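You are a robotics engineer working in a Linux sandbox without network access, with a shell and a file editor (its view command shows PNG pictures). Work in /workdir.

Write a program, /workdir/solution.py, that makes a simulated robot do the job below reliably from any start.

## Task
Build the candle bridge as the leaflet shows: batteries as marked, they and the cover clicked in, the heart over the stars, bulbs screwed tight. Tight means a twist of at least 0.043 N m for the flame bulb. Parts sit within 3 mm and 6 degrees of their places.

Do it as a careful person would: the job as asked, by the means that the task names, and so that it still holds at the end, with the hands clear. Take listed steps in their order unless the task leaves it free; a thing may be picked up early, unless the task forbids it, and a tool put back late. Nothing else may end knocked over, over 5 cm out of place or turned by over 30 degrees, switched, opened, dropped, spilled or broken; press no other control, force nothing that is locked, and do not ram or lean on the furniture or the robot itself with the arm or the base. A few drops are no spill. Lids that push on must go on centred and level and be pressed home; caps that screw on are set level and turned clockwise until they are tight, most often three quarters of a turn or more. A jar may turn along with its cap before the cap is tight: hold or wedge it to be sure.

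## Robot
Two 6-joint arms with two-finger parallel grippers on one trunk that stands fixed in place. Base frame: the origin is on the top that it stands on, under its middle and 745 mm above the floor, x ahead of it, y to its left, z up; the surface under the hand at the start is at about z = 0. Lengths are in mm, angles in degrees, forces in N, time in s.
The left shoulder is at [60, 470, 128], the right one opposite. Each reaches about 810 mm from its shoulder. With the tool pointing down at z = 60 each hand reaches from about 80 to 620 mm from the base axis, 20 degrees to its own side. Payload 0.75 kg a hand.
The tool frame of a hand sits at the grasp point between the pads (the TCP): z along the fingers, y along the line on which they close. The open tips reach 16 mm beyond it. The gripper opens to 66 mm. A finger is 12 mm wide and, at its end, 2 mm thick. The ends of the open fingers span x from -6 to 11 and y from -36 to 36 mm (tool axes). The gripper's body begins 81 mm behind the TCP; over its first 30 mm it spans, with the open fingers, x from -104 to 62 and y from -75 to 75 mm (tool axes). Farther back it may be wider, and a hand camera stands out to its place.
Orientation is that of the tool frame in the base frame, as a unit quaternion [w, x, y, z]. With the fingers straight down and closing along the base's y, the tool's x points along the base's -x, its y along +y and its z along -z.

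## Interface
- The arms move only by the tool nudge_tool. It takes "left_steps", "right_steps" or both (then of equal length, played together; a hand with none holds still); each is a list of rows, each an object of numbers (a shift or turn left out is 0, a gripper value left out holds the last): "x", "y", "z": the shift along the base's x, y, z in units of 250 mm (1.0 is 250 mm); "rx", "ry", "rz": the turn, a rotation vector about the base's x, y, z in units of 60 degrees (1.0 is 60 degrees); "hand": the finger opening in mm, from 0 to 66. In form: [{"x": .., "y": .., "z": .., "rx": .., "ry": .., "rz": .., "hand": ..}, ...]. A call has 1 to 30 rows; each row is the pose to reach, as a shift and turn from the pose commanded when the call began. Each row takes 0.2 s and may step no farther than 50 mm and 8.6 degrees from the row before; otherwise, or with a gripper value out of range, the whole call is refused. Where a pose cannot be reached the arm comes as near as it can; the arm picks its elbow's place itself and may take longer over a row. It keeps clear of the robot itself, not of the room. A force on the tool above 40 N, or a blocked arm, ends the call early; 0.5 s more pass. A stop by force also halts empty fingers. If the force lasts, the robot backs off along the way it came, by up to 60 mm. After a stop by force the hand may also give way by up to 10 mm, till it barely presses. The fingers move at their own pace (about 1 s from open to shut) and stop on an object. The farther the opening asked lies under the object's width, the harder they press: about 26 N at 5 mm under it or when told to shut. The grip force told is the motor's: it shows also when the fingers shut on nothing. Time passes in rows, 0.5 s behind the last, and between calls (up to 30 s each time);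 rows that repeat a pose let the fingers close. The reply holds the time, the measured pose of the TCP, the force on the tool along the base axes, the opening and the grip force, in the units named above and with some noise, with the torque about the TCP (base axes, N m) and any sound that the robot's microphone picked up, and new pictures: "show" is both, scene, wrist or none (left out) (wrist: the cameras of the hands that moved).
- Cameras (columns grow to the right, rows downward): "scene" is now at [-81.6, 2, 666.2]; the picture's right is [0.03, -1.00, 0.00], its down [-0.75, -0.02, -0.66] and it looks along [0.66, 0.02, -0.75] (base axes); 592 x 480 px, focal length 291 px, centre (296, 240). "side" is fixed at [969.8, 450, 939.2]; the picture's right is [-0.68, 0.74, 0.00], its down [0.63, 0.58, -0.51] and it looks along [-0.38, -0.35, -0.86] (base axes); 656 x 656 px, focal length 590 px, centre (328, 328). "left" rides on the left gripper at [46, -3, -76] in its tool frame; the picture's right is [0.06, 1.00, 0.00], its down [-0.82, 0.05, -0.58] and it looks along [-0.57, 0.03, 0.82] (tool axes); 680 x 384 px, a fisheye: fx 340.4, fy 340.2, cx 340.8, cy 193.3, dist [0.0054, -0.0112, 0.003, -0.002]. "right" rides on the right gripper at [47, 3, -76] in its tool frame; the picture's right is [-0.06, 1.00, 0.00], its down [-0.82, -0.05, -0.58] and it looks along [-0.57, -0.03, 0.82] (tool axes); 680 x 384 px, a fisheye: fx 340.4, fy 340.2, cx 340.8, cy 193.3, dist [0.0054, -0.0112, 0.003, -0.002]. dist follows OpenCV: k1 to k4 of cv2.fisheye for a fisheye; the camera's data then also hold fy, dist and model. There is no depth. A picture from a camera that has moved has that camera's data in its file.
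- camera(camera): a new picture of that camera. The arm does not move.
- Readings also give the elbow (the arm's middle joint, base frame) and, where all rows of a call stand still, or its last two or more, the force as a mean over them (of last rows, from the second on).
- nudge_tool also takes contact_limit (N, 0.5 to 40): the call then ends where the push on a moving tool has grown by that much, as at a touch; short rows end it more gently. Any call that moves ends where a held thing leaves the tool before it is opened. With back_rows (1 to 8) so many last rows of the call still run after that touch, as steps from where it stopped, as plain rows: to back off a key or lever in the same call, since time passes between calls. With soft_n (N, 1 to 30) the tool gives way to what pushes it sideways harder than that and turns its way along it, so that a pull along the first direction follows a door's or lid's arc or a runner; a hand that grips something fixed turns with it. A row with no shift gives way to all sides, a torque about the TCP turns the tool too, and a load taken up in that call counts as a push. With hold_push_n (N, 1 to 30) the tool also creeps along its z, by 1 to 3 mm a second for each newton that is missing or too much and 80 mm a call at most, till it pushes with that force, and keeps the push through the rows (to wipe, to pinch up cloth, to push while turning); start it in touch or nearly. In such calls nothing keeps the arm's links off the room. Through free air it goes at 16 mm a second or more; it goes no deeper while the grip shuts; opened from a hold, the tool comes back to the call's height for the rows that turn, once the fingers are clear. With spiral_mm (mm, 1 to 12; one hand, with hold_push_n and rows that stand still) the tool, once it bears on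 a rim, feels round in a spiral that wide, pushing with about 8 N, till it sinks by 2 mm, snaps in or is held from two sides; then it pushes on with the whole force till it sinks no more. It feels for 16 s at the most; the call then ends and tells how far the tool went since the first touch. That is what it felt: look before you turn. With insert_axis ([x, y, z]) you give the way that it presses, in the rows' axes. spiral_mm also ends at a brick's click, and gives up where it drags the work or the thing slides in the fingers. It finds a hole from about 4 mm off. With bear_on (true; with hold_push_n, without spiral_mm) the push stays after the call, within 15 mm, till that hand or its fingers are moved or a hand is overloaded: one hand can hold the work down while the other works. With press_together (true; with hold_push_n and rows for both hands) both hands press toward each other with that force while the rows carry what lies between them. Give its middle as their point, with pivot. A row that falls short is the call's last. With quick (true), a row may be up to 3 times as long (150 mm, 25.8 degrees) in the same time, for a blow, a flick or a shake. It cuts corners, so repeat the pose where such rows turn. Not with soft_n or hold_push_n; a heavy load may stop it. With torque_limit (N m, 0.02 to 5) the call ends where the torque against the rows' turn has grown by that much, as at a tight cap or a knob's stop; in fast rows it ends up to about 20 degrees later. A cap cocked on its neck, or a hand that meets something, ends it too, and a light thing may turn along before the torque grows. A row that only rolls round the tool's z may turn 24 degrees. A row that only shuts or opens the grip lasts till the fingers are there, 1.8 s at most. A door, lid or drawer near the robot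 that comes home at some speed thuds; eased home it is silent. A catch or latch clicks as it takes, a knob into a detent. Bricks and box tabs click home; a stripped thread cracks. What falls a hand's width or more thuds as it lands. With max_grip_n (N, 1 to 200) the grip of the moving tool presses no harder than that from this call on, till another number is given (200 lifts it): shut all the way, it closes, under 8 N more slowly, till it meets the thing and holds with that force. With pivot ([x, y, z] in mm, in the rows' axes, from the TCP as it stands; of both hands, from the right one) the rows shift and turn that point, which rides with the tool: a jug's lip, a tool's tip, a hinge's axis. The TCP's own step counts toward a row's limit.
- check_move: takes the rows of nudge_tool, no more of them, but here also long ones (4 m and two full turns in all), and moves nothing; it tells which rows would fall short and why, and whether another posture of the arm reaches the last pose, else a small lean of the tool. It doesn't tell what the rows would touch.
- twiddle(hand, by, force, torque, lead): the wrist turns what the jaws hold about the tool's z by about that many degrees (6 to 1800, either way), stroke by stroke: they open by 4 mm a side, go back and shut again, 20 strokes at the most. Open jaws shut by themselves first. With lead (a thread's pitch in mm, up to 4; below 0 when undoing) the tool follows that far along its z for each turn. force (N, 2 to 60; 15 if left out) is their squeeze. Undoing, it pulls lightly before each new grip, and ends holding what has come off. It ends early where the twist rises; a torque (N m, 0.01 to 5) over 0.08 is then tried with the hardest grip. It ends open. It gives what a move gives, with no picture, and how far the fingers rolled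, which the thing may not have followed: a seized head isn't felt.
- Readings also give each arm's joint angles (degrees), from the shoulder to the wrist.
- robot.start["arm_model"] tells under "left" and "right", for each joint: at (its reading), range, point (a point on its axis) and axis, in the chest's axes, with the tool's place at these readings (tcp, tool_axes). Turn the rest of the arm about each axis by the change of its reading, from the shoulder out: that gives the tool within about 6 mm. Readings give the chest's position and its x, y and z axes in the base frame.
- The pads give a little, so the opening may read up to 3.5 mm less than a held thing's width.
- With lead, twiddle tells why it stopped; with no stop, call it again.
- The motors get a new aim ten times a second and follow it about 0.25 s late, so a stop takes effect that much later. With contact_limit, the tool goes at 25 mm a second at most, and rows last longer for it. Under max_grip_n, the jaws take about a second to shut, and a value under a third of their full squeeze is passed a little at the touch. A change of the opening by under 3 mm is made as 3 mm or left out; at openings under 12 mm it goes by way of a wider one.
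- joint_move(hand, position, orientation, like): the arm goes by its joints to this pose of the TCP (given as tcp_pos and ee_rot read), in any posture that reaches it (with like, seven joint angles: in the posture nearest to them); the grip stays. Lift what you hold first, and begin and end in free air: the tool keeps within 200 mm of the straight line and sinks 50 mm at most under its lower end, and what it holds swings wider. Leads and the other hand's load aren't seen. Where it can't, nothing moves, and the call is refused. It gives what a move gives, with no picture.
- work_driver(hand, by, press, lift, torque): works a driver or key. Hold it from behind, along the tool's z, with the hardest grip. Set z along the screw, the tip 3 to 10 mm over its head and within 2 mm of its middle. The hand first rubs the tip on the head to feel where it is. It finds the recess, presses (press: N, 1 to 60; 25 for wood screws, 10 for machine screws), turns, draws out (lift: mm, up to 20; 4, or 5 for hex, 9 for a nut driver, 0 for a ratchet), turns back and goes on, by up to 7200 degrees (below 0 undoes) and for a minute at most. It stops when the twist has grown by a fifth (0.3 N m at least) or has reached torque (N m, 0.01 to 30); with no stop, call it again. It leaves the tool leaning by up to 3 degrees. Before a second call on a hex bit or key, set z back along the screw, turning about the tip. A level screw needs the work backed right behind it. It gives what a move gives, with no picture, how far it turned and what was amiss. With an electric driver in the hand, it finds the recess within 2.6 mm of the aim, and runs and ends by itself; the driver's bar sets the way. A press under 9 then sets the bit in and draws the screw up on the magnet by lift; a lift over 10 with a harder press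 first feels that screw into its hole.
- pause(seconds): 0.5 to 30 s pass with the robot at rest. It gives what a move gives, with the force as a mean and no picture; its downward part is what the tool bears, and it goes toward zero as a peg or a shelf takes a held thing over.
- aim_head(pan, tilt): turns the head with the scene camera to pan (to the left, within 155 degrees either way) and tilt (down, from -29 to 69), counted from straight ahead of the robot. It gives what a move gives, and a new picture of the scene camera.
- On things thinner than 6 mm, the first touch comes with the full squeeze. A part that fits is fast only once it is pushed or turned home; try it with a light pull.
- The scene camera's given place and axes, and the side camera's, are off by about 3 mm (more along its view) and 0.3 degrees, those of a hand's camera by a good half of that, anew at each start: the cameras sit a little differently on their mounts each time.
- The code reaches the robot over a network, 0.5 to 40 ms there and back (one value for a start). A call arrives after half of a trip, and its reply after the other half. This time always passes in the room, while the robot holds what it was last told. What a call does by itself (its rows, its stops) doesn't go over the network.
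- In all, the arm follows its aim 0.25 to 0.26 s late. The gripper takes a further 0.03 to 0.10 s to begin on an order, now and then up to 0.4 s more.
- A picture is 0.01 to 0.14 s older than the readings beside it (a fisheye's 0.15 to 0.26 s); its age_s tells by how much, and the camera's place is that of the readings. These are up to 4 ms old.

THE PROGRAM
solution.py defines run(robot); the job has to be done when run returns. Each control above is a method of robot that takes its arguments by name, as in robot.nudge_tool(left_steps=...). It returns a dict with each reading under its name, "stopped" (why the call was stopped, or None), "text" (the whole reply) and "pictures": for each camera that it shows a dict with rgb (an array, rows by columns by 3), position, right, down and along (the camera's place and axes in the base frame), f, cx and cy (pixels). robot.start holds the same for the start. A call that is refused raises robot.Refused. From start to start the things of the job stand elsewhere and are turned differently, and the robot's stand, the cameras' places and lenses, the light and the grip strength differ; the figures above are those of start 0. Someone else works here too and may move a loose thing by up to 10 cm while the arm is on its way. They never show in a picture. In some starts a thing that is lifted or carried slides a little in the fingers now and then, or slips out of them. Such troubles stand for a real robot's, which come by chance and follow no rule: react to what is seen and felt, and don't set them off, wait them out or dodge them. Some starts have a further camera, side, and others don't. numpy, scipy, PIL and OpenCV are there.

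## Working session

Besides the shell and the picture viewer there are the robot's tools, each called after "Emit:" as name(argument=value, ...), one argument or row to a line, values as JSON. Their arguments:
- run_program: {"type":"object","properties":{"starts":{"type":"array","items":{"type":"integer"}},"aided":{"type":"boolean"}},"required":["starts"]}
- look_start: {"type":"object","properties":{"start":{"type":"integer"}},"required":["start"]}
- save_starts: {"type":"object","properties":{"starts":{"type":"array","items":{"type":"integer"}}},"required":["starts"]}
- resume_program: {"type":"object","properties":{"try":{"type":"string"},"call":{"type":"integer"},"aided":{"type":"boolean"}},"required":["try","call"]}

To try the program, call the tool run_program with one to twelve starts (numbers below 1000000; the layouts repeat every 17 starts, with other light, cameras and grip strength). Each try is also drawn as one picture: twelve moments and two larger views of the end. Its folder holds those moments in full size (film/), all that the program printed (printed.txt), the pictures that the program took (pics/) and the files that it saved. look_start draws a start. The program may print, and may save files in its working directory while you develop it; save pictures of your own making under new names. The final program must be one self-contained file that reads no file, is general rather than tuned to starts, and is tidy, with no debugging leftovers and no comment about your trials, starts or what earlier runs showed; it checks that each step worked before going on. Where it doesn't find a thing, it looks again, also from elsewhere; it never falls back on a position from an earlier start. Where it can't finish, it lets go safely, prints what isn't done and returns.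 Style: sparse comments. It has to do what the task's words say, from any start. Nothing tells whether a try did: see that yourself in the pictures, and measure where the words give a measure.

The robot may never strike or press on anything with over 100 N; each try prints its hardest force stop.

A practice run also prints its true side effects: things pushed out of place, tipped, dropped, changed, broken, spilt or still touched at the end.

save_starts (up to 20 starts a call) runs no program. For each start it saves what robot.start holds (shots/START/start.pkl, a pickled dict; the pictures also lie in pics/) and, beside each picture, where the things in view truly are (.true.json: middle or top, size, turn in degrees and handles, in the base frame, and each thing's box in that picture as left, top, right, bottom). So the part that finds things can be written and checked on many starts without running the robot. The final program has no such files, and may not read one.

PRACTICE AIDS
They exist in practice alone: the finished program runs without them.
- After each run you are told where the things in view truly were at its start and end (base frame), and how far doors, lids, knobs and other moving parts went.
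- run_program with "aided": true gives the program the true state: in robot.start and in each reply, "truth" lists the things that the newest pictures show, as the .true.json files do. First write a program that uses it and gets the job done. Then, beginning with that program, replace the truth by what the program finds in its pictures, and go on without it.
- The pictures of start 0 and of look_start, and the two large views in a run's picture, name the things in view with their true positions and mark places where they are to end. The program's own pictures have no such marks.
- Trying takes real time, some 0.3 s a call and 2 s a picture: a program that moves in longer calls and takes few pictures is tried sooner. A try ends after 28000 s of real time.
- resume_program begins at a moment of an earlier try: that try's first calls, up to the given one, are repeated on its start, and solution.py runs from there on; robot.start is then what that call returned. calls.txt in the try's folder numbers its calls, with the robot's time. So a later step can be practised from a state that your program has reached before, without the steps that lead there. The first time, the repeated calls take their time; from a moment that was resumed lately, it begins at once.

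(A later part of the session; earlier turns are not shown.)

```bash
cd /workdir && cat src/60_steps.py
```

```text
# ---------------------------------------------------------------- the job

ORDER = (4, 0, 3, 1, 2)
PECKS = [(0, 0), (0, 0), (1, 0), (-1, 0), (0, 1), (0, -1), (1, 1), (-1, -1), (1, -1), (-1, 1)]
SLANTS = range(46, 60, 2)
LEAFLET_SHIFT, THREAD, PROUD = 40., 1080., 2.5
SHAPES = {'ring': ring_shape, 'sleeve': sleeve_shape, 'bulb': bulb_shape}
# Places for the left camera, in the plinth's frame.
BEFORE, BESIDE, NEARER = (150, -170, 230), (255, -48, 248), (60, -135, 215)
# For each part that goes on a post: grip height and reach, opening, width, squeeze, the height at which it sits on
# its step, and the depths at which it may be let go.
DRESSING = {'ring': (1.5, TIPS, 48, 36, 15, 0, (62, 50, 35, 22, 12)),
            'sleeve': (40, TIPS, 38, 21.8, 15, RING_FLOOR, (62, 50, 35)),
            'bulb': (BELLY, at(z=-10), 34, 19.4, 10, POST_TALL - LOOSE_DEPTH, (LOOSE_DEPTH + 1,))}


def by_wall(T, side, tilt):
    """The tool's pose for holding the plinth by a long wall of its bay."""
    return level(T) @ at(0, 33.1 * side, 35) @ downward(180, tilt) @ at(-2.5)


def threading(pose, head, depth):
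    """The poses that a hand passes with a part for a post; pose(z) holds the part that high over the post."""
    return [shifted(pose(18), turn(Z * head)[:3, 0] * 12), pose(4), pose(-depth)]


def tilt_of(place):
    """The tilt at which a hand holds a round part upright."""
    return np.degrees(np.arctan2(-place[0, 2], -place[2, 2]))


class Job(Hands):
    def __init__(self, robot):
        super().__init__(robot)
        self.cover = self.arch = self.marks = self.stars_outward = None
        self.cells, self.parts = [], {}
        self.turned, self.twists = dict.fromkeys(ORDER, 0.), {arm.side: [] for arm in self.arms}

    def survey(self):
        for arm in self.arms:
            arm.go(arm.within(up(arm.pose, max(0, 330 - arm.pose[2, 3]))))
            arm.go(self.home(arm), 45.)
            arm.find_fingertips()
        view = self.head_view()
        self.things = []
        self.plinth, *self.trays, self.leaflet = (
            self.add(kind, shape, self.spot(kind, shape, view)) for kind, shape in (
                ('plinth', plinth_shape()), ('left tray', tray_shape()), ('right tray', tray_shape()),
                ('leaflet', leaflet_shape())))
        left, right = (tray.pose for tray in self.trays)

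        def part(kind, shape, tray, x, y, yaw=0):
            return self.add(kind, shape, tray @ flat(x, y, TRAY_Z, yaw) @ RESTS[kind])
        self.cells = [part('battery', cell_shape(), right, x, 74, 90) for x in (-25, 45, 115)]
        self.cover = part('cover', cover_shape(), right, 0, -10, 180)
        self.arch = part('arch', arch_shape(), right, 0, -86.5, 180)
        self.parts = {kind: {i: part(kind, SHAPES[kind](), left, 64 * (n - 2), y) for n, i in enumerate(ORDER)}
                      for kind, y in zip(SHAPES, (-75, 0, 75))}

    # ---- making room

    def strain(self, berth, leaflet):
        """How far the hands would have to tilt for a plinth there, against what each step can bear."""
        rim = carry(leaflet, SHEET_RIM)

        def tilt(arm, x, heights, head=None):
            point = carry(berth, (x, 0, 0))
            for angle in range(0, 60, 2):
                T = at(*point) @ downward(arm.bearing(point) if head is None else head, angle) @ TIPS
                if all(arm.reaches(up(T, z), 10) and arm.elbow_room(up(T, z), rim) > 8 for z in heights):
                    return angle
            return 60
        tops = ARCH_Z + np.array(STEPS) + POST_TALL
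        shares = [tilt(self.right, SEATS[2], (15, 50), 90) / 34, tilt(self.right, 0, (130, 158), 90) / 26]
        shares += [tilt(self.left, POSTS[i], (tops[i] - 15, tops[i] + 50), -78) / most for i, most in ((0, 27), (1, 32))]
        shares += [min(tilt(arm, POSTS[i], [tops[i] + 7]) for arm in self.arms) / 10 for i in (1, 2)]
        return np.linalg.norm(shares, 4)

    def berth(self, leaflet):
        """The least strain, and the pose along the leaflet's foot and between the trays at which the plinth has it."""
        room = Shape().add(tray_shape(), self.trays[0].pose).add(tray_shape(), self.trays[1].pose)
        outline = skin((-168, -38, 1), (168, 38, 12), 12)
        poses = [leaflet @ flat(38 + 13, y - leaflet[1, 3], 0, 90) for y in range(-120, 160, 5)]
        poses = [T for T in poses if room.gap(carry(T, outline)).min() > 10][::2]
        if not poses:
            raise Trouble('no room for the plinth')
        return min(((self.strain(T, leaflet), T) for T in poses), key=lambda pair: pair[0])

    def make_room(self):
        """Where the leaflet stands in the way of an arm, slides it a little toward the middle."""
        leaflet, origin = self.leaflet, self.leaflet.origin
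        side = np.sign(origin[1, 3] - 45)
        if self.berth(origin)[0] < self.berth(origin @ at(y=-side * LEAFLET_SHIFT))[0] + .12:
            return
        arm = self.left if side > 0 else self.right
        for _ in range(3):
            self.park(arm)
            leaflet.put(None, self.spot('leaflet', leaflet.shape))
            rest = LEAFLET_SHIFT + side * (inv(origin) @ leaflet.pose)[1, 3]
            if -5 < rest < 12:
                return
            self.face(arm, leaflet.pose, (90, side * 90, 400), (-173, -side * 6, 0))
            # The sheet is too poor a gauge for the arm to keep what it learns from it.
            calibration = arm.errors, arm.covariance.copy()
            self.sight(arm, leaflet)
            hold = leaflet.pose @ at(SHEET[2, 0], side * 70, SHEET[2, 2]) @ turn(-Y * 30) @ downward(-side * 90)
            hold = hold @ at(z=20) @ TIPS
            self.travel(arm, hold @ at(z=-55))
            arm.go(hold, 12.)
            arm.settle(hold, 1., 2.)
            arm.fingers(0, max_grip_n=12)
            arm.glide(shifted(hold, leaflet.pose[:3, 1] * -side * rest), 5.)
            arm.fingers(50)
            leaflet.put(None, leaflet.pose @ at(y=-side * rest))
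            arm.go(arm.pose @ at(z=-55), 15.)
            arm.errors, arm.covariance = calibration
        raise Trouble('the leaflet did not slide')

    def carry_plinth(self):
        """Brings the plinth to where both hands reach all of it."""
        arm, plinth = self.left, self.plinth
        berth = self.berth(self.leaflet.pose)[1]

        def lifts(tilt):
            return [up(by_wall(T, -1, tilt), z) for T in (plinth.pose, berth) for z in (0, 25)]
        for _ in range(5):
            if arm.held is not plinth:
                self.locate(arm, plinth, yaw_of(plinth.pose) - 180)
                miss = twist_between(berth, plinth.pose)
                if norm(miss[:2]) < 9 and abs(miss[5]) < 3:
                    return
                if not any(all(arm.reaches(T, 40) for T in lifts(tilt)) for tilt in TILTS[:15]):
                    self.draw_plinth(berth @ at(y=-70))
                    continue
                tilt = self.choose(arm, TILTS, lifts, [plinth], 26, ease=40)
                self.grasp(arm, plinth, lambda T: by_wall(T, -1, tilt), 26, 9.8, 35)
                arm.go(up(arm.pose, 24), 6.)
            self.inspect(arm)
            arm.go(up(berth, 24) @ inv(plinth.place), 12.)
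            self.inspect(arm)
            arm.glide(berth @ inv(plinth.place), 6.)
            self.leave_plinth(berth)
        raise Trouble('the plinth is off its berth')

    def draw_plinth(self, goal):
        """Slides the plinth by the near wall of its bay, when it is too far off to be lifted."""
        arm, plinth = self.left, self.plinth
        options = [(tilt, lean) for lean in (0, 8, -8, 16, -16) for tilt in TILTS[:18]]
        tilt, lean = self.choose(arm, options, lambda o: [leaning(by_wall(T, 1, o[0]), o[1]) for T in (plinth.pose, goal)],
                                 [plinth], 26, ease=35)
        self.grasp(arm, plinth, lambda T: by_wall(T, 1, tilt), 26, 9.8, 35, 10, lean)
        arm.glide(up(leaning(by_wall(goal, 1, tilt), lean), 2), 8.)
        self.leave_plinth(plinth.pose)

    def leave_plinth(self, T):
        self.release(self.left, 26, None, flat(*pos(T)[:2], 0, yaw_of(T)))
        self.plinth.doubt = 6.
        self.left.go(self.left.pose @ at(z=-40), 15.)

    def read_plinth(self):
        """Sees which way each battery is marked, and on which side the stars are."""
        arm, plinth = self.left, self.plinth
        self.face(arm, plinth.pose, (0, -100, 190), (0, 90, 0))
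        view, end = arm.look(), lattice((14, 17, 20), range(-6, 7, 2), [8])
        self.need(arm, plinth, view, SURE)
        blues = [contrast(view, BLUE, plinth.pose @ at(x), end * (-1, 1, 1), end) for x in SEATS]
        if min(map(abs, blues)) < .08:
            raise Trouble('the marks are unclear')
        self.marks = [0 if blue > 0 else 180 for blue in blues]
        plinth.shape = plinth_shape(self.marks)
        stars = lattice(np.arange(-2, 3) * 33.3, [-38], (19, 21))
        self.stars_outward = contrast(view, RED, plinth.pose, stars + X * 16.6, stars) > .12
        self.park(arm)

    # ---- batteries, cover and arch

    def posture(self, thing, place, hold, height, skip, opening, room=lambda T: True):
        """The hold with which the right hand can both take a thing and bring it to its place."""
        arm = self.right
        holds = [partial(hold, spin=spin, tilt=way * tilt)
                 for spin, way in ((0, 1), (180, -1), (180, 1), (0, -1)) for tilt in TILTS]
        holds = [hold for hold in holds
                 if all(arm.reaches(hold(thing.pose) @ at(z=-d), 4) for d in (0, 45)) and room(hold(thing.pose))]
        return self.choose(arm, holds, lambda hold: [up(hold(self.plinth.pose @ place), z) for z in (0, height)],
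                           skip, opening)

    def offset(self, arm, thing, view=None):
        """How a part is seen to lie from its place on the plinth, as a twist; None if it does not show there."""
        if view is None:
            view = arm.look()
            self.need(arm, self.plinth, view)
        for rise in (3, 25):
            fit = self.fit(arm, view, thing.shape, up(thing.pose, rise - 3), slack(1.2, rise, 2, .5), [thing], camera=False)
            if fit.good(.5, 12):
                return twist_between(thing.pose, fit.pose)
        return None

    def take_cell(self, cell, place):
        arm, plinth = self.right, self.plinth

        def hold(T, spin, tilt):
            # A shallow grip keeps the fingers off the walls of the bay.
            return T @ downward(spin, tilt) @ at(-2.5, 0, -11.5 - .1 * abs(tilt))
        try:
            self.locate(arm, cell, yaw_of(cell.pose))
            cell.put(None, level(cell.pose) @ turn(Y * (angle_between(cell.pose[:3, 0], Z) - 90)))
            end = lattice((15, 17, 19), (-4, 0, 4), [12.5])
            if contrast(arm.view, LIGHT, cell.pose, end, end * (-1, 1, 1) - 13.5 * X) < 0:
                cell.put(None, cell.pose @ flat(-13.5, 0, 0, 180))
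                raise Trouble('the battery lies the other way round')
            miss = twist_between(plinth.pose @ place, cell.pose)
            if norm(miss[:2]) < 3.5 and norm(miss[3:]) < 9:
                cell.put(plinth, place)
                return
            grip = self.posture(cell, place, hold, 34, [plinth, *self.cells], 26,
                                lambda T: not cell.askew or self.clearance(arm, [T], [cell], 42)[0] > 1)
        except OutOfReach:
            self.relay(arm, cell, partial(hold, spin=0, tilt=0))
            raise
        self.grasp(arm, cell, grip, 42, 26, 35)
        arm.go(up(arm.pose, 35), 15.)

    def fit_cell(self, cell, seat):
        arm, plinth = self.right, self.plinth
        place = flat(SEATS[seat], 0, SEAT_Z, self.marks[seat])

        def goal():
            return plinth.pose @ place @ inv(cell.place)
        if cell.host is None:
            self.take_cell(cell, place)
        if cell.host is arm:
            self.travel(arm, arm.within(up(goal(), 35) @ at(z=-24)), 17.)
            self.need(arm, plinth, self.inspect(arm))
            arm.go(up(goal(), 36), 15.)
            self.need(arm, plinth, self.inspect(arm))
            arm.settle(up(goal(), 30))
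            arm.glide(up(goal(), 6), 6.)
            self.press(arm, goal(), low=goal()[2, 3] + 5)
            if not arm.snapped and cell.pose[2, 3] > SEAT_Z + 6.5:
                raise Trouble('the battery did not enter its clips')
            self.release(arm, 29, plinth, place)
            arm.go(arm.pose @ at(z=-45), 10.)
        for x in (0, 14, -14):
            if not arm.snapped:
                self.tamp(arm, carry(cell.pose, (x, 0, 12)), yaw_of(plinth.pose), 12, PUSHES, [plinth, *self.cells])
        miss = self.offset(arm, cell)
        if not arm.snapped and (miss is None or miss[2] > 1):
            self.lose(cell)
            raise Trouble('the battery did not click in')

    def observe(self, stand):
        self.face(self.left, self.plinth.pose, stand, (20, 0, PLINTH_TOP))

    def watch(self, give):
        """Measures with the left camera how the right hand's load lies to the plinth; returns the doubt that is left."""
        eye, thing, plinth = self.left, self.right.held, self.plinth
        view = eye.look()
        host = self.fit(eye, view, self.whole(plinth), plinth.pose, slack(2., .2, .05, .5), self.parts_of(plinth))
        if not host.good(.45, 40):
            raise Trouble('the plinth is not where it was')
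        view.pose = plinth.pose @ inv(host.pose) @ host.camera
        sight = pos(thing.pose) - pos(view.pose)
        blur = np.c_[lever(pos(thing.pose) - pos(plinth.pose)) @ host.spread(), np.r_[.008 * sight, 0, 0, 0]]
        fit = self.fit(eye, view, thing.shape, thing.pose, np.c_[give, blur], [thing], camera=False)
        if not fit.good(SURE, 30):
            give = np.diag([6., 6., 6., 4., 4., 4.])
            fit = self.fit(eye, view, thing.shape, thing.pose, np.c_[give, blur], [thing], camera=False)
        if not fit.good(.45, 30):
            raise Trouble(f'the {thing.kind} sits badly in the fingers')
        self.reseat(self.right, twisted(thing.pose, give @ fit.z[:6]))
        left = give @ np.linalg.inv(fit.information + np.eye(len(fit.z)))[:6, :6] @ give.T
        return np.linalg.cholesky(left + np.diag([.4, .4, .4, .15, .15, .15]) ** 2)

    def bring(self, place, height, stand, margin):
        """Posts the left camera at a stand, then carries the right hand's load over its place."""
        self.observe(stand)
        self.plinth.doubt = 6.
        self.need(self.left, self.plinth)
        self.travel(self.right, up(self.plinth.pose @ place, height) @ inv(self.right.held.place), margin)

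    def align(self, place, height, stands):
        """Hovers with the right hand's load over its place on the plinth, guided by the left camera."""
        arm, thing = self.right, self.right.held

        def goal():
            return self.plinth.pose @ place @ inv(thing.place)
        give = np.diag([2.5, 2.5, 2.5, 1.5, 1.5, 1.5])
        for stand in stands:
            self.observe(stand)
< truncated lines 290-341 >
....plinth, self.arch
        place = at(z=ARCH_Z)

        def by_middle(T, spin, tilt):
            return T @ at(z=87) @ downward(spin, tilt) @ TIPS
        if arch.host is None:
            self.locate(arm, arch, yaw_of(arch.pose))
            self.grasp(arm, arch, self.posture(arch, place, by_middle, 30, [arch], 24), 44, 24, 45)
            arm.go(up(arm.pose, 32), 10.)
        if arch.host is arm:
            self.bring(place, 30, BESIDE, 22.)
            for aside, spin in PECKS:
                goal = self.align(place @ flat(0, .9 * aside, 0, .4 * spin), TENON + 6, [BESIDE])
                arm.glide(up(goal, TENON - 10), 3.)
                if arch.pose[2, 3] < ARCH_Z + TENON - 6.5:
                    break
                arm.go(up(goal, TENON + 6), 6.)
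            else:
                raise Trouble('the tenons did not enter')
            arm.glide(goal, 3.)
            self.watch(np.diag([1., 1., 1., .5, .5, .5]))
            for force in PUSHES[:5]:
                arm.bear(up(goal, arm.pose[2, 3] - goal[2, 3]), force)
                if arch.pose[2, 3] < ARCH_Z + 2.5:
                    break
            if arch.pose[2, 3] > ARCH_Z + 8:
                raise Trouble('the tenons are stuck')
            self.release(arm, 44, plinth, place)
            arm.go(arm.within(arm.pose @ at(z=-100)), 15.)
        miss = self.review(arch)
        if miss is None:
            raise Trouble('the arch is not on the plinth')
        if miss[2] > PROUD:
            self.tamp(arm, carry(arch.pose, (0, 0, STEPS[2])), yaw_of(plinth.pose), 17, PUSHES[:5], [arch])
            raise Trouble('the arch stood proud')

    # ---- rings, sleeves and bulbs

    def review(self, thing):
        """Looks at a part on the bridge, from more places unless it is plainly home; returns its least offset."""
        misses = []
        self.park(self.right)
        for stand in (BEFORE, NEARER, BESIDE):
            self.face(self.left, self.plinth.pose, stand, pos(inv(self.plinth.pose) @ thing.pose))
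            miss = self.offset(self.left, thing)
            misses += [] if miss is None else [miss]
            if misses and misses[-1][2] < PROUD:
                break
        return min(misses, key=lambda miss: miss[2], default=None)

    def post(self, i):
        """The top of a post."""
        return self.arch.pose @ at(POSTS[i], 0, STEPS[i] + POST_TALL)

    def find_post(self, arm, i, view):
        self.need(arm, self.plinth, view)
        fit = self.fit(arm, view, post_shape(), self.post(i) @ at(z=-POST_TALL), slack(1., .3, .2, 0), [self.arch],
                       camera=False)
        return fit.pose @ at(z=POST_TALL) if fit.good(.5, 10) else self.post(i)

    def peer(self, arm, i, poses, head):
        """The pose, shifted as little as may be from one of these, from which a post's top shows past the load."""
        socket = carry(self.post(i), skin((-10, -10, -14), (10, 10, 2), 5))
        shifts = carry(turn(Z * head), lattice(range(-56, 33, 8), range(-32, 33, 8), [0]))
        options = [(arm.view.clear(carry(inv(shifted(T, shift) @ arm.mount), socket)).mean() - norm(shift) / 200,
                    shifted(T, shift)) for T in poses for shift in shifts if arm.reaches(shifted(T, shift), 2)]
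        options.sort(key=lambda option: -option[0])
        return self.choose(arm, [T for _, T in options[:40]], lambda T: [T], ease=14, load=True)

    def stack(self, i):
        return [self.parts[kind][i] for kind in DRESSING]

    def headings(self, arm, i):
        """A hand's headings at a post, the easiest first."""
        side, bearing = np.sign(arm.base[1, 3]), arm.bearing(pos(self.post(i)))
        return sorted(side * np.arange(-110, -5, 8), key=lambda head: abs(head - (bearing - side * 90) / 2))

    def take_part(self, part, i):
        arm = self.left
        grip, reach, opening, width, squeeze, _, depths = DRESSING[part.kind]

        def hold(T, head, tilt):
            return T @ at(z=grip) @ downward(head, tilt) @ (reach if tilt in TILTS else at(z=-10))

        def onto_post(option):
            return threading(lambda z: hold(at(*pos(self.post(i)) + Z * z), *option), option[0], depths[-1])

        def easiest(tilts):
            options = [(head, tilt) for tilt in tilts for head in self.headings(arm, i)]
            return self.choose(arm, options, onto_post, self.stack(i), width + 6)[1]
        try:
            self.locate(arm, part, 0)
            # A part that lies on its side is taken aslant, and goes on its post with the hand aslant the other way.
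            fallen = lean_of(part.pose) > 45
            tilt = easiest(SLANTS if fallen else TILTS)
            head = self.choose(arm, [0] if fallen else sorted(range(-135, 136, 15), key=abs),
                               lambda h: [hold(part.pose, h, tilt) @ at(z=-d) for d in (0, 35)], [part], opening)
        except OutOfReach:
            if part.askew and (part.kind == 'ring' or lean_of(part.pose) > 45):
                self.relay(arm, part, partial(hold, head=0, tilt=easiest(TILTS if part.kind == 'ring' else SLANTS)))
            raise
        self.grasp(arm, part, lambda T: hold(T, head, tilt), opening, width, 35, squeeze)
        arm.go(up(arm.pose, 30), 15.)

    def thread_part(self, arm, part, i):
        """Lowers the held part over its post as far as the hand can go."""
        *_, width, _, _, depths = DRESSING[part.kind]

        def over(top, head, height):
            T = upright(downward(head, tilt_of(part.place)) @ part.place)
            return at(*(pos(top) + Z * height - pos(T))) @ T @ inv(part.place)

        def choice(heads):
            return self.choose(arm, heads, lambda h: threading(partial(over, self.post(i), h), h, depths[-1]),
                               self.stack(i), width + 6)
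        self.inspect(arm)
        try:
            head = choice(self.headings(arm, i))
        except OutOfReach:
            head = choice(arm.bearing(pos(self.post(i))) + np.array(sorted(range(-160, 161, 20), key=abs)))
        self.travel(arm, self.peer(arm, i, [self.tucked(arm, over(self.post(i), head, z)) for z in (50, 60)], head))
        self.sight(arm, self.plinth, self.inspect(arm))
        for peck in PECKS:
            self.travel(arm, self.peer(arm, i, [over(self.post(i), head, z) for z in (12, 20)], head))
            top = shifted(self.find_post(arm, i, self.inspect(arm)), np.r_[peck, 0])
            arm.go(over(top, head, 6), 8.)
            arm.settle(over(top, head, 5), .3)
            arm.glide(over(top, head, -7), 2.5)
            if part.pose[2, 3] < top[2, 3] - 3.5:
                break
            arm.go(over(top, head, 8), 6.)
        else:
            raise Trouble(f'the {part.kind} did not go on')
        depth = self.choose(arm, depths, lambda d: [over(top, head, -d)], self.stack(i), width + 6)
        arm.glide(over(top, head, -depth), 6.)
        if part.pose[2, 3] > top[2, 3] - min(depth - 3.5, 12):
            raise Trouble(f'the {part.kind} caught on its post')

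    def dress(self, kind, i):
        part = self.parts[kind][i]
        arm = self.right if part.host is self.right else self.left
        *_, width, _, height, _ = DRESSING[kind]
        seat = at(POSTS[i], 0, STEPS[i] + height)
        if part.lost and norm(pos(inv(self.post(i)) @ part.pose)[:2]) < 8:
            part.put(self.arch, seat)
        self.park(self.other(arm))
        if part.host is None:
            self.take_part(part, i)
        if part.host is arm:
            self.thread_part(arm, part, i)
            self.release(arm, width + 7, self.arch, seat)
            self.turned[i] = 0.
            self.withdraw(arm)
        if kind == 'sleeve':
            # Up here it stands against the white leaflet.
            part.shape = sleeve_shape(ANY, ANY)
        miss = self.review(part)
        if miss is None:
            part.shape = SHAPES[kind]()
            self.lose(part)
            self.search(arm, part)
            raise Trouble(f'the {kind} fell off')
        if miss[2] > PROUD and kind != 'bulb':
            rim = carry(part.pose, Z * (RING_FLOOR if kind == 'ring' else 65))
            self.tamp(arm, rim + miss[:3], self.headings(arm, i)[0], 16, PUSHES[:2], [self.arch, *self.stack(i)])
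            raise Trouble(f'the {kind} stood proud')

    def stroke_for(self, arm, i, tilt):
        """The longest run of headings through which the hand can roll round a bulb at that tilt."""
        belly, toward = carry(self.parts['bulb'][i].pose, Z * BELLY), arm.bearing(pos(self.post(i)))
        own = [*self.stack(i), self.other(arm)]
        best, run = [], []
        for off in range(160, -161, -10):
            T = at(*belly) @ downward(toward + off, tilt, toward) @ at(z=-10)
            free = (tilt * abs(np.sin(off * RAD)) < 6.5 and arm.reaches(T, 7)
                    and self.clearance(arm, [T], own, 28)[0] > 4)
            run = run + [toward + off] if free else []
            best = max(best, run, key=len)
        return best

    def find_bulb(self, arm, i, give):
        """Fits a bulb near where it stands in its socket after the turns that it has had."""
        bulb, view = self.parts['bulb'][i], arm.look()
        bulb.place[2, 3] = STEPS[i] + POST_TALL - np.interp(self.turned[i], (0, THREAD), (LOOSE_DEPTH, TIGHT_DEPTH))
        self.sight(arm, self.plinth, view)
        return Fit(view, bulb.shape, bulb.pose, give, camera=False)

    def check_thread(self, arm, i, opening):
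        """A gripped bulb that has left its socket would fall; it stays in the hand, to be set in again."""
        bulb, fit = self.parts['bulb'][i], self.find_bulb(arm, i, slack(4, 4, 12, 0))
        seen, miss = fit.good(.6, 25), twist_between(bulb.pose, fit.pose)
        if (norm(miss[:3]) > 4.5 or norm(miss[3:]) > 12) if seen else abs(arm.opening - opening) > .6:
            arm.hold(bulb, inv(arm.pose) @ (fit.pose if seen else bulb.pose))
            raise Trouble('the bulb came out of its socket')

    def screw(self, i):
        bulb = self.parts['bulb'][i]
        if bulb.host is not self.arch:
            self.dress('bulb', i)
        for tilt, arm in ((tilt, arm) for tilt in range(0, 20, 2) for arm in self.arms):
            heads = self.stroke_for(arm, i, tilt)
            if len(heads) > 4:
                break
        else:
            raise Trouble('no arm reaches the bulb')
        self.park(self.other(arm))
        toward = arm.bearing(pos(self.post(i)))

        def hold(T, head=heads[0]):
            return at(*carry(T, Z * BELLY)) @ downward(head, tilt, toward) @ at(z=-10)

        def seen():
            for _ in range(2):
                fit = self.find_bulb(arm, i, slack(1.5, 1.5, 1.5, 0))
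                if fit.good(.45, 15):
                    return fit.pose
            self.lose(bulb)
            raise Trouble('the bulb is not in its socket')
        middle = heads[len(heads) // 2]
        self.overlook(arm, carry(bulb.pose, Z * 50), toward, 25)
        T = seen()
        arm.fingers(30)
        self.travel(arm, self.tucked(arm, up(hold(T, middle), 42)))
        arm.go(hold(T, middle), 10.)
        arm.roll(middle - heads[0])
        squeeze, proof = 10, 0
        while self.turned[i] < 2 * THREAD + 300:
            arm.settle(hold(seen()), .35, 1.)
            arm.fingers(0, max_grip_n=squeeze)
            opening, loose = arm.opening, self.turned[i] < 200
            if not 15 < opening < 21:
                raise Trouble('missed the bulb')
            arm.bear(arm.pose, 4 if loose else 2)
            rolled, tight = self.stroke(arm, heads[0] - heads[-1], THREAD - 180 - self.turned[i])
            self.turned[i] += rolled
            arm.rest()
            if loose:
                self.check_thread(arm, i, opening)
            arm.fingers(28)
            # A stop counts once it has held through fresh grips; an early one has to hold through more.
            proof = proof + 1 + (self.turned[i] > THREAD - 60) if tight else 0
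            if proof >= 4:
                arm.roll(heads[0] - middle - rolled)
                self.withdraw(arm)
                return
            arm.roll(-rolled)
            squeeze += 2 * (self.turned[i] > THREAD + 270 and not tight)
        raise Trouble('the bulb does not come tight')

    def stroke(self, arm, length, free):
        """Rolls the held bulb on, in long strides while it is sure to be free; tells how far, and if it came tight."""
        rolled, earlier = 0, self.twists[arm.side]
        while rolled + 20 <= length:
            stride = min(60 if rolled < free else 20, length - rolled)
            arm.roll(stride)
            rolled += stride
            usual, twists = np.median(earlier + [.04] * 3), [arm.twist]
            while twists[0] > usual + .04 and len(twists) < 6:
                arm.roll(2.)
                rolled += 2
                twists.append(arm.twist)
            if len(twists) > 1 and np.mean(twists[1:]) > usual + .05:
                return rolled, True
            if free > -180:
                earlier.append(twists[0])
        return rolled, False

    def look_over(self):
        """The bulbs hold all else on the posts."""
        for i, bulb in self.parts['bulb'].items():
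            if self.review(bulb) is None:
                raise Trouble(f'bulb {i + 1} has left its socket')

    # ---- the whole

    def steps(self):
        yield 'survey', self.survey
        yield 'making room', self.make_room
        yield 'plinth', self.carry_plinth
        yield 'markings', self.read_plinth
        for seat, cell in enumerate(self.cells):
            yield f'battery {seat + 1}', partial(self.fit_cell, cell, seat)
        yield 'cover', self.fit_cover
        yield 'heart', self.face_heart
        yield 'arch', self.fit_arch
        for kind in DRESSING:
            for i in ORDER:
                yield f'{kind} {i + 1}', partial(self.dress, kind, i)
                if kind == 'bulb':
                    yield f'tightening bulb {i + 1}', partial(self.screw, i)
        yield 'last look', self.look_over

    def attempt(self, name, step, tries=8):
        for again in range(tries):
            try:
                if again:
                    self.recover()
                if again in (3, 6) and self.plinth and self.plinth.host is None:
                    self.search(self.left, self.plinth)
                step()
                return True
            except (Trouble, self.robot.Refused, ValueError, cv2.error) as trouble:
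                print(f'{name}: {trouble}')
        return False

    def finish(self):
        for arm in self.arms:
            if not self.attempt('clearing the hands', partial(self.set_back, arm), 3) and arm.held:
                print(f'the {arm.side} hand still holds the {arm.held.kind}')


def run(robot):
    job = Job(robot)
    failed = next((name for name, step in job.steps() if not job.attempt(name, step)), None)
    job.finish()
    print(f'not done: {failed} and all steps after it' if failed else 'the candle bridge is built')
```

```bash
cd /workdir && sed -n 286,345p src/60_steps.py
```

```text
            return self.plinth.pose @ place @ inv(thing.place)
        give = np.diag([2.5, 2.5, 2.5, 1.5, 1.5, 1.5])
        for stand in stands:
            self.observe(stand)
            give = self.watch(give)
        for _ in range(3):
            miss = twist_between(arm.pose, up(goal(), height))
            arm.go(up(goal(), height), 6.)
            arm.settle(up(goal(), height), .3)
            if norm(miss[:2]) < 1.5 and abs(miss[5]) < .5:
                break
            give = self.watch(give)
        return goal()

    def fit_cover(self):
        arm, plinth, cover = self.right, self.plinth, self.cover
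        place = at(z=PLINTH_TOP)

        def by_tab(T, spin, tilt):
            return T @ at(z=5.5) @ downward(spin, tilt) @ TIPS
        if cover.host is None:
            self.locate(arm, cover, yaw_of(cover.pose))
            hold = self.posture(cover, place, by_tab, 24, [cover, plinth, *self.cells], 12)
            lean = self.choose(arm, (0, -6, 6, -9, 9, -12, 12, -15, 15),
                               lambda a: [leaning(hold(cover.pose), a) @ at(z=-d) for d in (0, 30)], [cover], 30)
            self.grasp(arm, cover, hold, 30, 12, 30, lean=lean)
            cover.shape = cover_shape(ANY)
            arm.go(arm.pose @ at(z=-40), 15.)
            # Drawn away from the arch, it need not be raised over it to be turned.
            aside = max(0, self.arch.pose[1, 3] + 200 - cover.pose[1, 3])
            self.travel(arm, self.tucked(arm, shifted(arm.pose, (0, aside, max(0, 125 - arm.pose[2, 3])))))
        if cover.host is arm:
            self.bring(place, 22, BEFORE, 12.)
            goal = self.align(place, 12, [BEFORE, BESIDE])
            arm.glide(up(goal, 3), 4.)
            self.press(arm, goal, (2, *PUSHES))
            if not arm.snapped:
                raise Trouble('the cover did not click in')
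            self.release(arm, 30, plinth, place)
            arm.go(arm.pose @ at(z=-45), 10.)
            self.offset(self.left, cover)

    def face_heart(self):
        """Finds the arch, and turns its frame so that it carries the heart to the side of the stars."""
        arm, arch = self.right, self.arch
        self.locate(arm, arch, yaw_of(arch.pose))
        if arch.pose[1, 1] > 0:
            arch.put(None, arch.pose @ turn(Z * 180))
        self.face(arm, arch.pose, (40, -140, 210), (0, 0, 85))
        view, heart = arm.look(), lattice((-4, 0, 4), [-12], (84, 88))
        self.need(arm, arch, view, SURE)
        if (contrast(view, RED, arch.pose, heart, np.r_[heart + X * 22, heart - X * 22]) > .4) != self.stars_outward:
            arch.put(None, arch.pose @ turn(Z * 180))

    def fit_arch(self):
        arm, plinth, arch = self.right, self.plinth, self.arch
        place = at(z=ARCH_Z)

        def by_middle(T, spin, tilt):
            return T @ at(z=87) @ downward(spin, tilt) @ TIPS
```

```bash
cd /workdir && cat src/50_job.py src/45_bench.py
```

```text
# ---------------------------------------------------------------- handling

PINCH = np.array([2.5, 0, 12])
PUSHES = (4, 8, 12, 16, 20, 24, 28)
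# For each large thing: its possible headings, and where on the bench to seek it.
LARGE = {'plinth': (range(0, 180, 4), (230, 720), (-620, 620)),
         'left tray': (range(-44, 46, 3), (230, 720), (100, 700)),
         'right tray': (range(-44, 46, 3), (230, 720), (-700, 0)),
         'leaflet': (range(-20, 21, 2), (0, 330), (-420, 420))}
# For each thing that may roll off: a frame at its middle as it lies, and its width and length.
HANDLES = {'battery': (at(), 26, 50), 'ring': (at(z=7), 36, 36), 'sleeve': (at(z=32.5) @ turn(Y * -90), 21.8, 65),
           'bulb': (at(z=25) @ turn(Y * -90), 19.4, 50)}
LOOKOUTS = lattice((300, 440, 580), range(-585, 600, 130), [0])


def leaning(T, lean):
    """A tool pose, leant toward one of its fingers."""
    return T @ at(*PINCH) @ turn(X * lean) @ at(*-PINCH)


class Hands(Bench):
    def head_view(self, pan=0., tilt=48.):
        return View(self.robot.aim_head(pan=pan, tilt=tilt)['pictures']['scene'])

    def spot(self, kind, shape, view=None):
        """Finds one of the large things with the head camera."""
        for aim in ((0, 48), (0, 40), (15, 55), (-15, 55)):
            view = view or self.head_view(*aim)
            (T, cover), = scan(view, kind.split()[-1], *LARGE[kind])
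            fit = Fit(view, shape, T @ at(x=94 * (kind == 'leaflet')), slack(10, 0, 0, 3))
            if cover > .3 and fit.good(.4):
                return fit.pose
            view = None
        raise Trouble(f'the {kind} is not in sight')

    def face(self, arm, T, eye, target):
        """Brings the camera of an open hand to a point of the frame T, looking at another."""
        pose = self.tucked(arm, vantage(arm, carry(T, eye), carry(T, target)))
        if norm(twist_between(arm.pose, pose)) > 8:
            self.travel(arm, pose)
        if arm.opening < OPEN - 3:
            arm.fingers(OPEN)

    def overlook(self, arm, point, head, away=85.):
        """Holds the open hand over a point."""
        def pose(option):
            return at(*point) @ downward(*option[:2]) @ TIPS @ at(z=-away - option[2])
        options = [(head + swerve, tilt, more) for more in (0, 40, 80) for swerve in (0, -25, 25, arm.bearing(point) - head)
                   for tilt in TILTS[::2]]
        self.travel(arm, pose(self.choose(arm, options, lambda option: [pose(option)], opening=OPEN)))
        if arm.opening < OPEN - 3:
            arm.fingers(OPEN)

    def locate(self, arm, thing, head):
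        """Measures a thing from above; if it is gone, searches for it."""
        for last in (thing.lost, True):
            if last:
                self.search(arm, thing)
                self.park(self.other(arm))
            corners = carry(thing.pose, np.vstack(thing.shape.corners))
            top = np.r_[(corners.min(0) + corners.max(0))[:2] / 2, corners[:, 2].max()]
            self.overlook(arm, top + carry(turn(Z * head), -12 * X), head, 70)
            if (self.need if last else self.sight)(arm, thing, least=SURE):
                return

    def ground(self, thing, points):
        """The height on which a thing would come to rest at each point."""
        levels = [(tray, TRAY_LONG, TRAY_WIDE, TRAY_Z) for tray in self.trays] + [(self.plinth, 336, 76, PLINTH_TOP)]
        if thing.kind == 'battery':
            levels.append((self.plinth, 184, 56, CLIPS_Z))
        heights = np.zeros(points.shape[:-1])
        for under, long, wide, height in levels:
            within = (abs(carry(inv(under.pose), points)[..., :2]) < (long / 2, wide / 2)).all(-1)
            heights = np.where(within & (under is not thing), height, heights)
        return heights

    def lose(self, thing):
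        """Notes that a thing has fallen."""
        point = pos(thing.pose)
        thing.put(None, flat(*point[:2], self.ground(thing, point), yaw_of(thing.pose)) @ RESTS.get(thing.kind, at()))
        thing.lost = True

    def search(self, arm, thing):
        """Looks all round for a thing that is not where it was."""
        if thing.kind in LARGE:
            for each in self.arms:
                self.park(each)
            found = self.spot(thing.kind, self.whole(thing))
            thing.put(None, found @ turn(Z * 180 * (abs(wrap(yaw_of(found) - yaw_of(thing.pose))) > 90)), 6.)
            return
        last, tried = pos(thing.pose), []
        for point in [last, *sorted(LOOKOUTS, key=lambda point: norm(point - last))]:
            for guess in (pos(fit.pose) for fit in self.recognise(arm, thing, point, 220, .5)):
                if all(norm(guess - other) > 25 for other in tried):
                    tried.append(guess)
                    for fit in self.recognise(arm, thing, guess, 40, .7):
                        thing.put(None, fit.pose, 6.)
                        thing.shape, thing.askew = fit.shape, True
                        return
        raise Trouble(f'the {thing.kind} is nowhere to be seen')

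    def recognise(self, arm, thing, point, span, least):
        """Looks at the ground round a point; returns the fits of a small thing that may lie there, the best first."""
        if norm((point - pos(arm.base))[:2]) > 620:
            arm = self.left if point[1] > 0 else self.right
        self.park(self.other(arm))
        head, height = arm.bearing(point), self.ground(thing, point) + PATCHES[thing.kind][1]
        try:
            self.overlook(arm, carry(flat(*point[:2], height, head), (-20 - span / 6, 0, 0)), head, 60 + span / 2)
        except Trouble:
            return []
        view, fits = arm.look(), []
        others = self.obstacles(arm, [thing], point[None], 400)
        view.blocker.add(others, inv(view.pose), edges=False)
        shapes = (cover_shape(GREY), cover_shape(ANY)) if thing.kind == 'cover' else (thing.shape,)
        for way in (way for way in RESTS if way.endswith(thing.kind)):
            long, wide = PATCHES[way][2:]
            yaws = yaw_of(thing.pose) + (np.arange(-90, 90, 10) if long > wide else np.zeros(1))
            spots = scan(view, way, yaws, *(point[:2, None] + (-span, span)), 2 + span // 70, partial(self.ground, thing))
            starts = [T @ turn(Z * spin) @ RESTS[way] @ turn(Y * pitch) for T, cover in spots if cover > .12
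                      for spin, pitch in [(0, 0), *TUMBLES.get(way, ())]]
            fits += [Fit(view, shape, T, slack(10, 8, 10, 12), camera=False) for T in starts for shape in shapes]
        twins = [pos(other.pose) for other in self.things if other.kind == thing.kind and other is not thing]

        def likely(fit):
            # The marks in the bay look like batteries, and the leaflet has pictures of all parts.
            place = pos(fit.pose)
            in_bay = span < 100 and self.ground(thing, place) == CLIPS_Z
            x, y, _ = carry(inv(self.leaflet.pose), place)
            return (fit.good(least, 45 if in_bay else 25) and (x > 0 or abs(y) > SHEET[1, 1])
                    and coloured(fit.lining(), PATCHES[thing.kind][0]).mean() > .12
                    and all(norm(place - twin) > 19 for twin in twins))
        return sorted(filter(likely, fits), key=lambda fit: fit.seen / 2 - fit.matched)

    def grasp(self, arm, thing, hold, opening, width, away, squeeze=200, lean=0.):
        """Takes a thing; hold(pose) gives the tool's pose for it."""
        def aim(away=0.):
            return leaning(hold(thing.pose), lean) @ at(z=-away)
        self.travel(arm, aim(away))
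        self.need(arm, thing, least=SURE)
        arm.fingers(opening)
        arm.settle(aim(away), 1., 3.)
        arm.go(aim(4), 12.)
        arm.settle(aim(), .6, 1.2, tries=6)
        arm.fingers(0, max_grip_n=squeeze)
        if not width - 4.5 < arm.opening < width + 2 + abs(lean) / 3:
            raise Trouble(f'missed the {thing.kind}')
        # The jaws centre and square the thing; what remains of the miss is a slide and a turn between them.
        miss = inv(arm.pose) @ hold(thing.pose)
        slide = np.r_[carry(miss, PINCH) - PINCH, rotvec(miss)] * (1, 0, 1, 0, 1, 0)
        thing.origin = thing.pose
        arm.hold(thing, twisted(inv(hold(thing.pose)) @ thing.pose, slide, PINCH))

    def clearings(self, thing, least):
        """Points of the bench with that much open ground round them, the nearest to a thing first."""
        places = lattice(range(400, 561, 25), range(-125, 226, 35), [0])
        room = self.obstacles(self.left, [thing, *self.arms], places, 100)
        return sorted(places[room.gap(places + Z * 10) > least], key=lambda place: norm(place - pos(thing.pose)))

    def relay(self, taker, thing, hold):
        """Moves a thing that lies in a tight spot to open ground, where an arm has room for that hold."""
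        handle, across, along = HANDLES[thing.kind]
        rest = RESTS.get('fallen ' + thing.kind, RESTS[thing.kind])

        def by_handle(T, spin, tilt, lean, shift):
            return leaning(T @ handle @ at(shift) @ downward(spin, tilt) @ at(-2.5, 0, -11.5), lean)

        def passes(T, hold):
            return [hold(T) @ at(z=-d) for d in (0, 35)]

        def serves(arm, poses, opening):
            return (all(arm.reaches(T, 20) for T in poses)
                    and self.clearance(arm, poses, [thing, *self.arms], opening).min() > 3)
        spots = [flat(*place, yaw) @ rest for place in self.clearings(thing, 50) for yaw in range(0, 360, 30)]
        shifts = (0, 12, -12) if thing.kind in ('battery', 'sleeve') else (0,)
        grips = [(across, (0, 180), (0, 10, -10, 20, -20), shifts)] + [(along, (90, -90), (0,), (0,))] * (along < 57)
        # The fingers may reach down the sloping rim of a tray and, if need be, graze the walls of the battery bay.
        skips = [[thing, *self.trays], [thing, self.plinth]][:1 + (self.ground(thing, pos(thing.pose)) == CLIPS_Z)]
        for skip, arm, (width, spins, leans, shifts) in product(skips, (taker, self.other(taker)), grips):
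            options = [partial(by_handle, spin=spin, tilt=sign * tilt, lean=lean, shift=shift)
                       for tilt, lean, shift, sign, spin in product(range(0, 49, 12), leans, shifts, (1, -1), spins)]
            try:
                grip = self.choose(arm, options, partial(passes, thing.pose), [*skip, *self.arms], width + 9)
            except OutOfReach:
                continue
            for spot in spots:
                if serves(taker, passes(spot, hold), 48) and serves(arm, passes(spot, grip), width + 12):
                    self.park(self.other(arm))
                    self.locate(arm, thing, arm.bearing(pos(thing.pose)))
                    self.grasp(arm, thing, grip, width + 9, width, 35, 15)
                    arm.go(up(arm.pose, 30), 10.)
                    thing.origin = up(spot, -1)
                    self.set_back(arm)
                    return
        raise Trouble(f'the {thing.kind} lies where no hand gets at it')

    def play(self, arm, sizes=(2, .5, 2, 2, 3, 1.5)):
        """The twists that the held thing may take in the fingers."""
        T = arm.pose
        return lever(pos(arm.held.pose) - carry(T, PINCH)) @ np.kron(np.eye(2), T[:3, :3]) @ np.diag(sizes)

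    def reseat(self, arm, T):
        """Takes in the pose at which the held thing is seen, unless the fingers could not hold it so."""
        place = inv(arm.pose) @ T
        if norm(carry(place @ inv(arm.grip), PINCH) - PINCH) > 20:
            arm.held.place = arm.grip
            raise Trouble(f'the {arm.held.kind} sits badly in the fingers')
        arm.held.place = place

    def inspect(self, arm):
        """A picture in which it is measured how the held thing sits in the fingers."""
        view, thing = arm.look(), arm.held
        fit = Fit(view, thing.shape, thing.pose, self.play(arm), camera=False)
        if not fit.good(SURE):
            wider = Fit(view, thing.shape, thing.pose, 3 * self.play(arm), camera=False)
            fit = wider if wider.share > fit.share + .08 else fit
        if not fit.good(.45, 10):
            raise Trouble(f'the {thing.kind} sits badly in the fingers')
        self.reseat(arm, fit.pose)
        view.blocker.add(thing.shape, inv(view.pose) @ fit.pose, edges=False)
        return view

    def release(self, arm, opening, host, place):
        arm.rest()
        arm.let_go().put(host, place)
        arm.fingers(opening)

    def press(self, arm, goal, forces=PUSHES, low=-np.inf):
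        """Pushes down ever harder until something snaps, or the hand stalls below a height."""
        for force in forces:
            height = arm.pose[2, 3]
            if arm.snapped or not arm.bear(up(goal, height - goal[2, 3]), force):
                return
            if height - 1 < arm.pose[2, 3] < low:
                return

    def tamp(self, arm, point, head, opening, forces, skip):
        """Presses on a point with the tips of the empty fingers."""
        def pose(tilt, height=0.):
            return at(*point) @ at(z=height) @ downward(head, tilt) @ at(-2.5 - min(tilt / 2, 4.5), 0, -17)
        tilt = self.choose(arm, TILTS, lambda t: [pose(t, z) for z in (0, 30)], skip, opening)
        self.travel(arm, pose(tilt, 30))
        arm.fingers(opening)
        arm.go(pose(tilt, 14), 8.)
        arm.settle(pose(tilt, 12), .7, 2.)
        arm.glide(pose(tilt), 4.)
        self.press(arm, pose(tilt), forces)
        arm.rest()
        arm.go(pose(tilt, 30), 8.)

    def withdraw(self, arm):
        """Rises until the hand and its load are clear."""
        arm.rest()
        for _ in range(4):
            if self.clearance(arm, [arm.pose], [self.leaflet])[0] > 18:
                break
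            arm.glide(self.tucked(arm, up(arm.pose, 24), 2), 8.)

    def recover(self):
        for thing in self.things:
            thing.doubt = max(thing.doubt, 8.)
        for arm in self.arms:
            if arm.dropped:
                self.lose(arm.dropped)
                arm.dropped = None
            if not arm.held and arm.opening < 45:
                arm.fingers(max(arm.opening, arm.span) + 6)
            self.withdraw(arm)

    def set_back(self, arm):
        """Returns what a hand holds to where it was taken from, and clears the hand."""
        if not arm.held and arm.opening < 45:
            arm.fingers(max(arm.opening, arm.span) + 6)
        self.withdraw(arm)
        if arm.held:
            thing = arm.held
            goal = thing.origin @ inv(arm.grip)
            self.travel(arm, self.tucked(arm, up(goal, 30)))
            arm.glide(goal, 5.)
            self.release(arm, arm.span + 12, None, thing.origin)
            self.withdraw(arm)
        self.park(arm)
# ---------------------------------------------------------------- the bench: what is where, and how to get there

TIPS = at(-2.5, 0, -17)
TILTS = range(0, 46, 2)
SURE = .62
SHEET_RIM = np.linspace(SHEET, np.roll(SHEET, 1, 0), 40).reshape(-1, 3)
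WEIGHTS = {'plinth': 4.5, 'battery': .7, 'cover': .4, 'arch': 1.6}


class Thing:
    """A thing lies free, or rides at its place on a host: another thing or an arm."""

    def __init__(self, kind, shape, pose):
        self.kind, self.shape, self.weight = kind, shape, WEIGHTS.get(kind, 0.)
        self.origin, self.askew = pose, False
        self.put(None, pose, 6.)

    @property
    def pose(self):
        return self.place if self.host is None else self.host.pose @ self.place

    def put(self, host, place, doubt=3.):
        self.host, self.place, self.doubt, self.lost = host, place, doubt, False

    def part_of(self, other):
        return self is other or isinstance(self.host, Thing) and self.host.part_of(other)


def vantage(arm, eye, target):
    """The tool's pose that puts its camera at a point, looking at another."""
    T = downward(heading(target - eye), angle_between(target - eye, -Z) - 35)
    return shifted(T, eye - pos(T @ arm.mount))


class Bench:
    def __init__(self, robot):
        self.robot = robot
        self.arms = self.left, self.right = Arm(robot, 'left'), Arm(robot, 'right')
        self.things, self.trays, self.plinth, self.leaflet = [], [], None, None

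    def add(self, kind, shape, pose):
        self.things.append(Thing(kind, shape, pose))
        return self.things[-1]

    def other(self, arm):
        return self.right if arm is self.left else self.left

    # ---- getting about

    def obstacles(self, arm, skip, points, within):
        """The solids near some points, but for the arm's own and the skipped things."""
        room, other = Shape(), self.other(arm)
        if other not in skip:
            room.add(hand_shape(other.opening), other.pose)
        for thing in self.things:
            radius = np.linalg.norm(np.vstack(thing.shape.corners), axis=1).max()
            near = np.linalg.norm(points - pos(thing.pose), axis=1).min() < radius + within
            if near and thing not in skip and thing is not arm.held:
                room.add(thing.shape, thing.pose, edges=False)
        return room

    def clearance(self, arm, poses, skip=(), opening=None, load=True):
        hulls = [arm.hull(T, opening, load) for T in poses]
        room = self.obstacles(arm, skip, np.vstack([points[::3] for points, _ in hulls]), 70)
        room.box((-2000, -2000, -50), (2000, 2000, -4))
        gaps = [(room.gap(points) - radii).min() for points, radii in hulls]
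        if self.leaflet and self.leaflet not in skip:
            gaps = np.minimum(gaps, [arm.elbow_room(T, carry(self.leaflet.pose, SHEET_RIM)) for T in poses])
        return np.array(gaps)

    def tucked(self, arm, T, spare=6.):
        """T, drawn in until the arm reaches it with its elbow clear of the leaflet."""
        for more in range(0, 40, 4):
            pose = arm.within(T, spare + more)
            if not self.leaflet or arm.elbow_room(pose, carry(self.leaflet.pose, SHEET_RIM)) > 8:
                break
        return pose

    def choose(self, arm, options, poses, skip=(), opening=None, ease=20, load=False):
        """The first option for which the arm reaches all of poses(option) with ease and keeps clear."""
        gaps = {}
        for spare, margin in ((ease, 6), (14, 6), (8, 4), (2, 1)):
            for i, option in enumerate(options):
                if all(arm.reaches(T, spare) for T in poses(option)):
                    if i not in gaps:
                        gaps[i] = self.clearance(arm, poses(option), skip, opening, load).min()
                    if gaps[i] >= margin:
                        return option
        raise OutOfReach(f'the {arm.side} arm finds no posture for it')

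    def route(self, arm, goal, margin):
        """A clear way to the goal: direct, or else up, across and down."""
        start, step = arm.pose, 16 if arm.held else 30
        ends = self.clearance(arm, [start, goal])
        best = -np.inf, -np.inf, None
        for height in (0, *np.arange(min(start[2, 3], goal[2, 3]) + 30, 420, 30)):
            a, b = (self.tucked(arm, up(T, height - T[2, 3])) if height > T[2, 3] else T for T in (start, goal))
            rise, fall = ([] if A is B else line(A, B, step) for A, B in ((start, a), (b, goal)))
            poses = rise + arm.swing(a, b, 1.5 * step) + fall
            if not all(arm.reaches(T, -4) for T in poses):
                continue
            near = [np.array([norm(pos(T) - pos(end)) for T in poses]) for end in (start, goal)]
            need = np.minimum(np.minimum(ends[0] - 1 + .15 * near[0], ends[1] - 1 + .15 * near[1]), margin)
            gaps = self.clearance(arm, poses)
            if (gaps - need).min() > best[0]:
                best = (gaps - need).min(), gaps.min(), poses
            if best[0] >= 0:
                break
        spare, gap, poses = best
        if spare < -margin / 2 and gap < 3:
            raise Trouble(f'no clear way for the {arm.side} arm')
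        return poses

    def travel(self, arm, goal, margin=22.):
        if not arm.follow(self.route(arm, goal, margin)):
            raise Trouble(f'the {arm.side} arm was stopped on its way')

    def home(self, arm):
        return at(310, arm.base[1, 3] * 1.08, 300) @ downward(0)

    def park(self, arm):
        if norm(pos(arm.pose) - pos(self.home(arm))) > 30:
            self.travel(arm, self.home(arm))

    # ---- seeing

    def parts_of(self, thing):
        return [part for part in self.things if part.part_of(thing)]

    def whole(self, thing):
        """The shape of a thing with all that rides on it."""
        shape = Shape()
        for part in self.parts_of(thing):
            shape.add(part.shape, inv(thing.pose) @ part.pose)
        return shape

    def fit(self, arm, view, shape, pose, give, skip, **options):
        """Fits a shape, minding what else stands in the camera's way."""
        own = view.blocker
        sights = np.linspace(pos(view.pose), pos(pose), 6)
        view.blocker = Shape().add(own).add(self.obstacles(arm, skip, sights, 60), inv(view.pose), edges=False)
        fit = Fit(view, shape, pose, give, **options)
        view.blocker = own
        return fit

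    def sight(self, arm, thing, view=None, least=.45):
        """Fits a free thing in the arm's picture; updates its pose and the arm's calibration."""
        view = view or arm.look()
        give = slack(thing.doubt, 7, 6, 6) if thing.askew else slack(thing.doubt, .2, .05, thing.doubt / 3)
        fit = self.fit(arm, view, self.whole(thing), thing.pose, give, self.parts_of(thing))
        if not fit.good(least, 20) or least >= SURE and fit.weakest < .3:
            return None
        thing.put(None, arm.learn(fit) if fit.k else fit.pose)
        return fit

    def need(self, arm, thing, view=None, least=.45):
        fit = self.sight(arm, thing, view, least)
        if fit is None:
            raise Trouble(f'the {thing.kind} is not where it was')
        return fit
```

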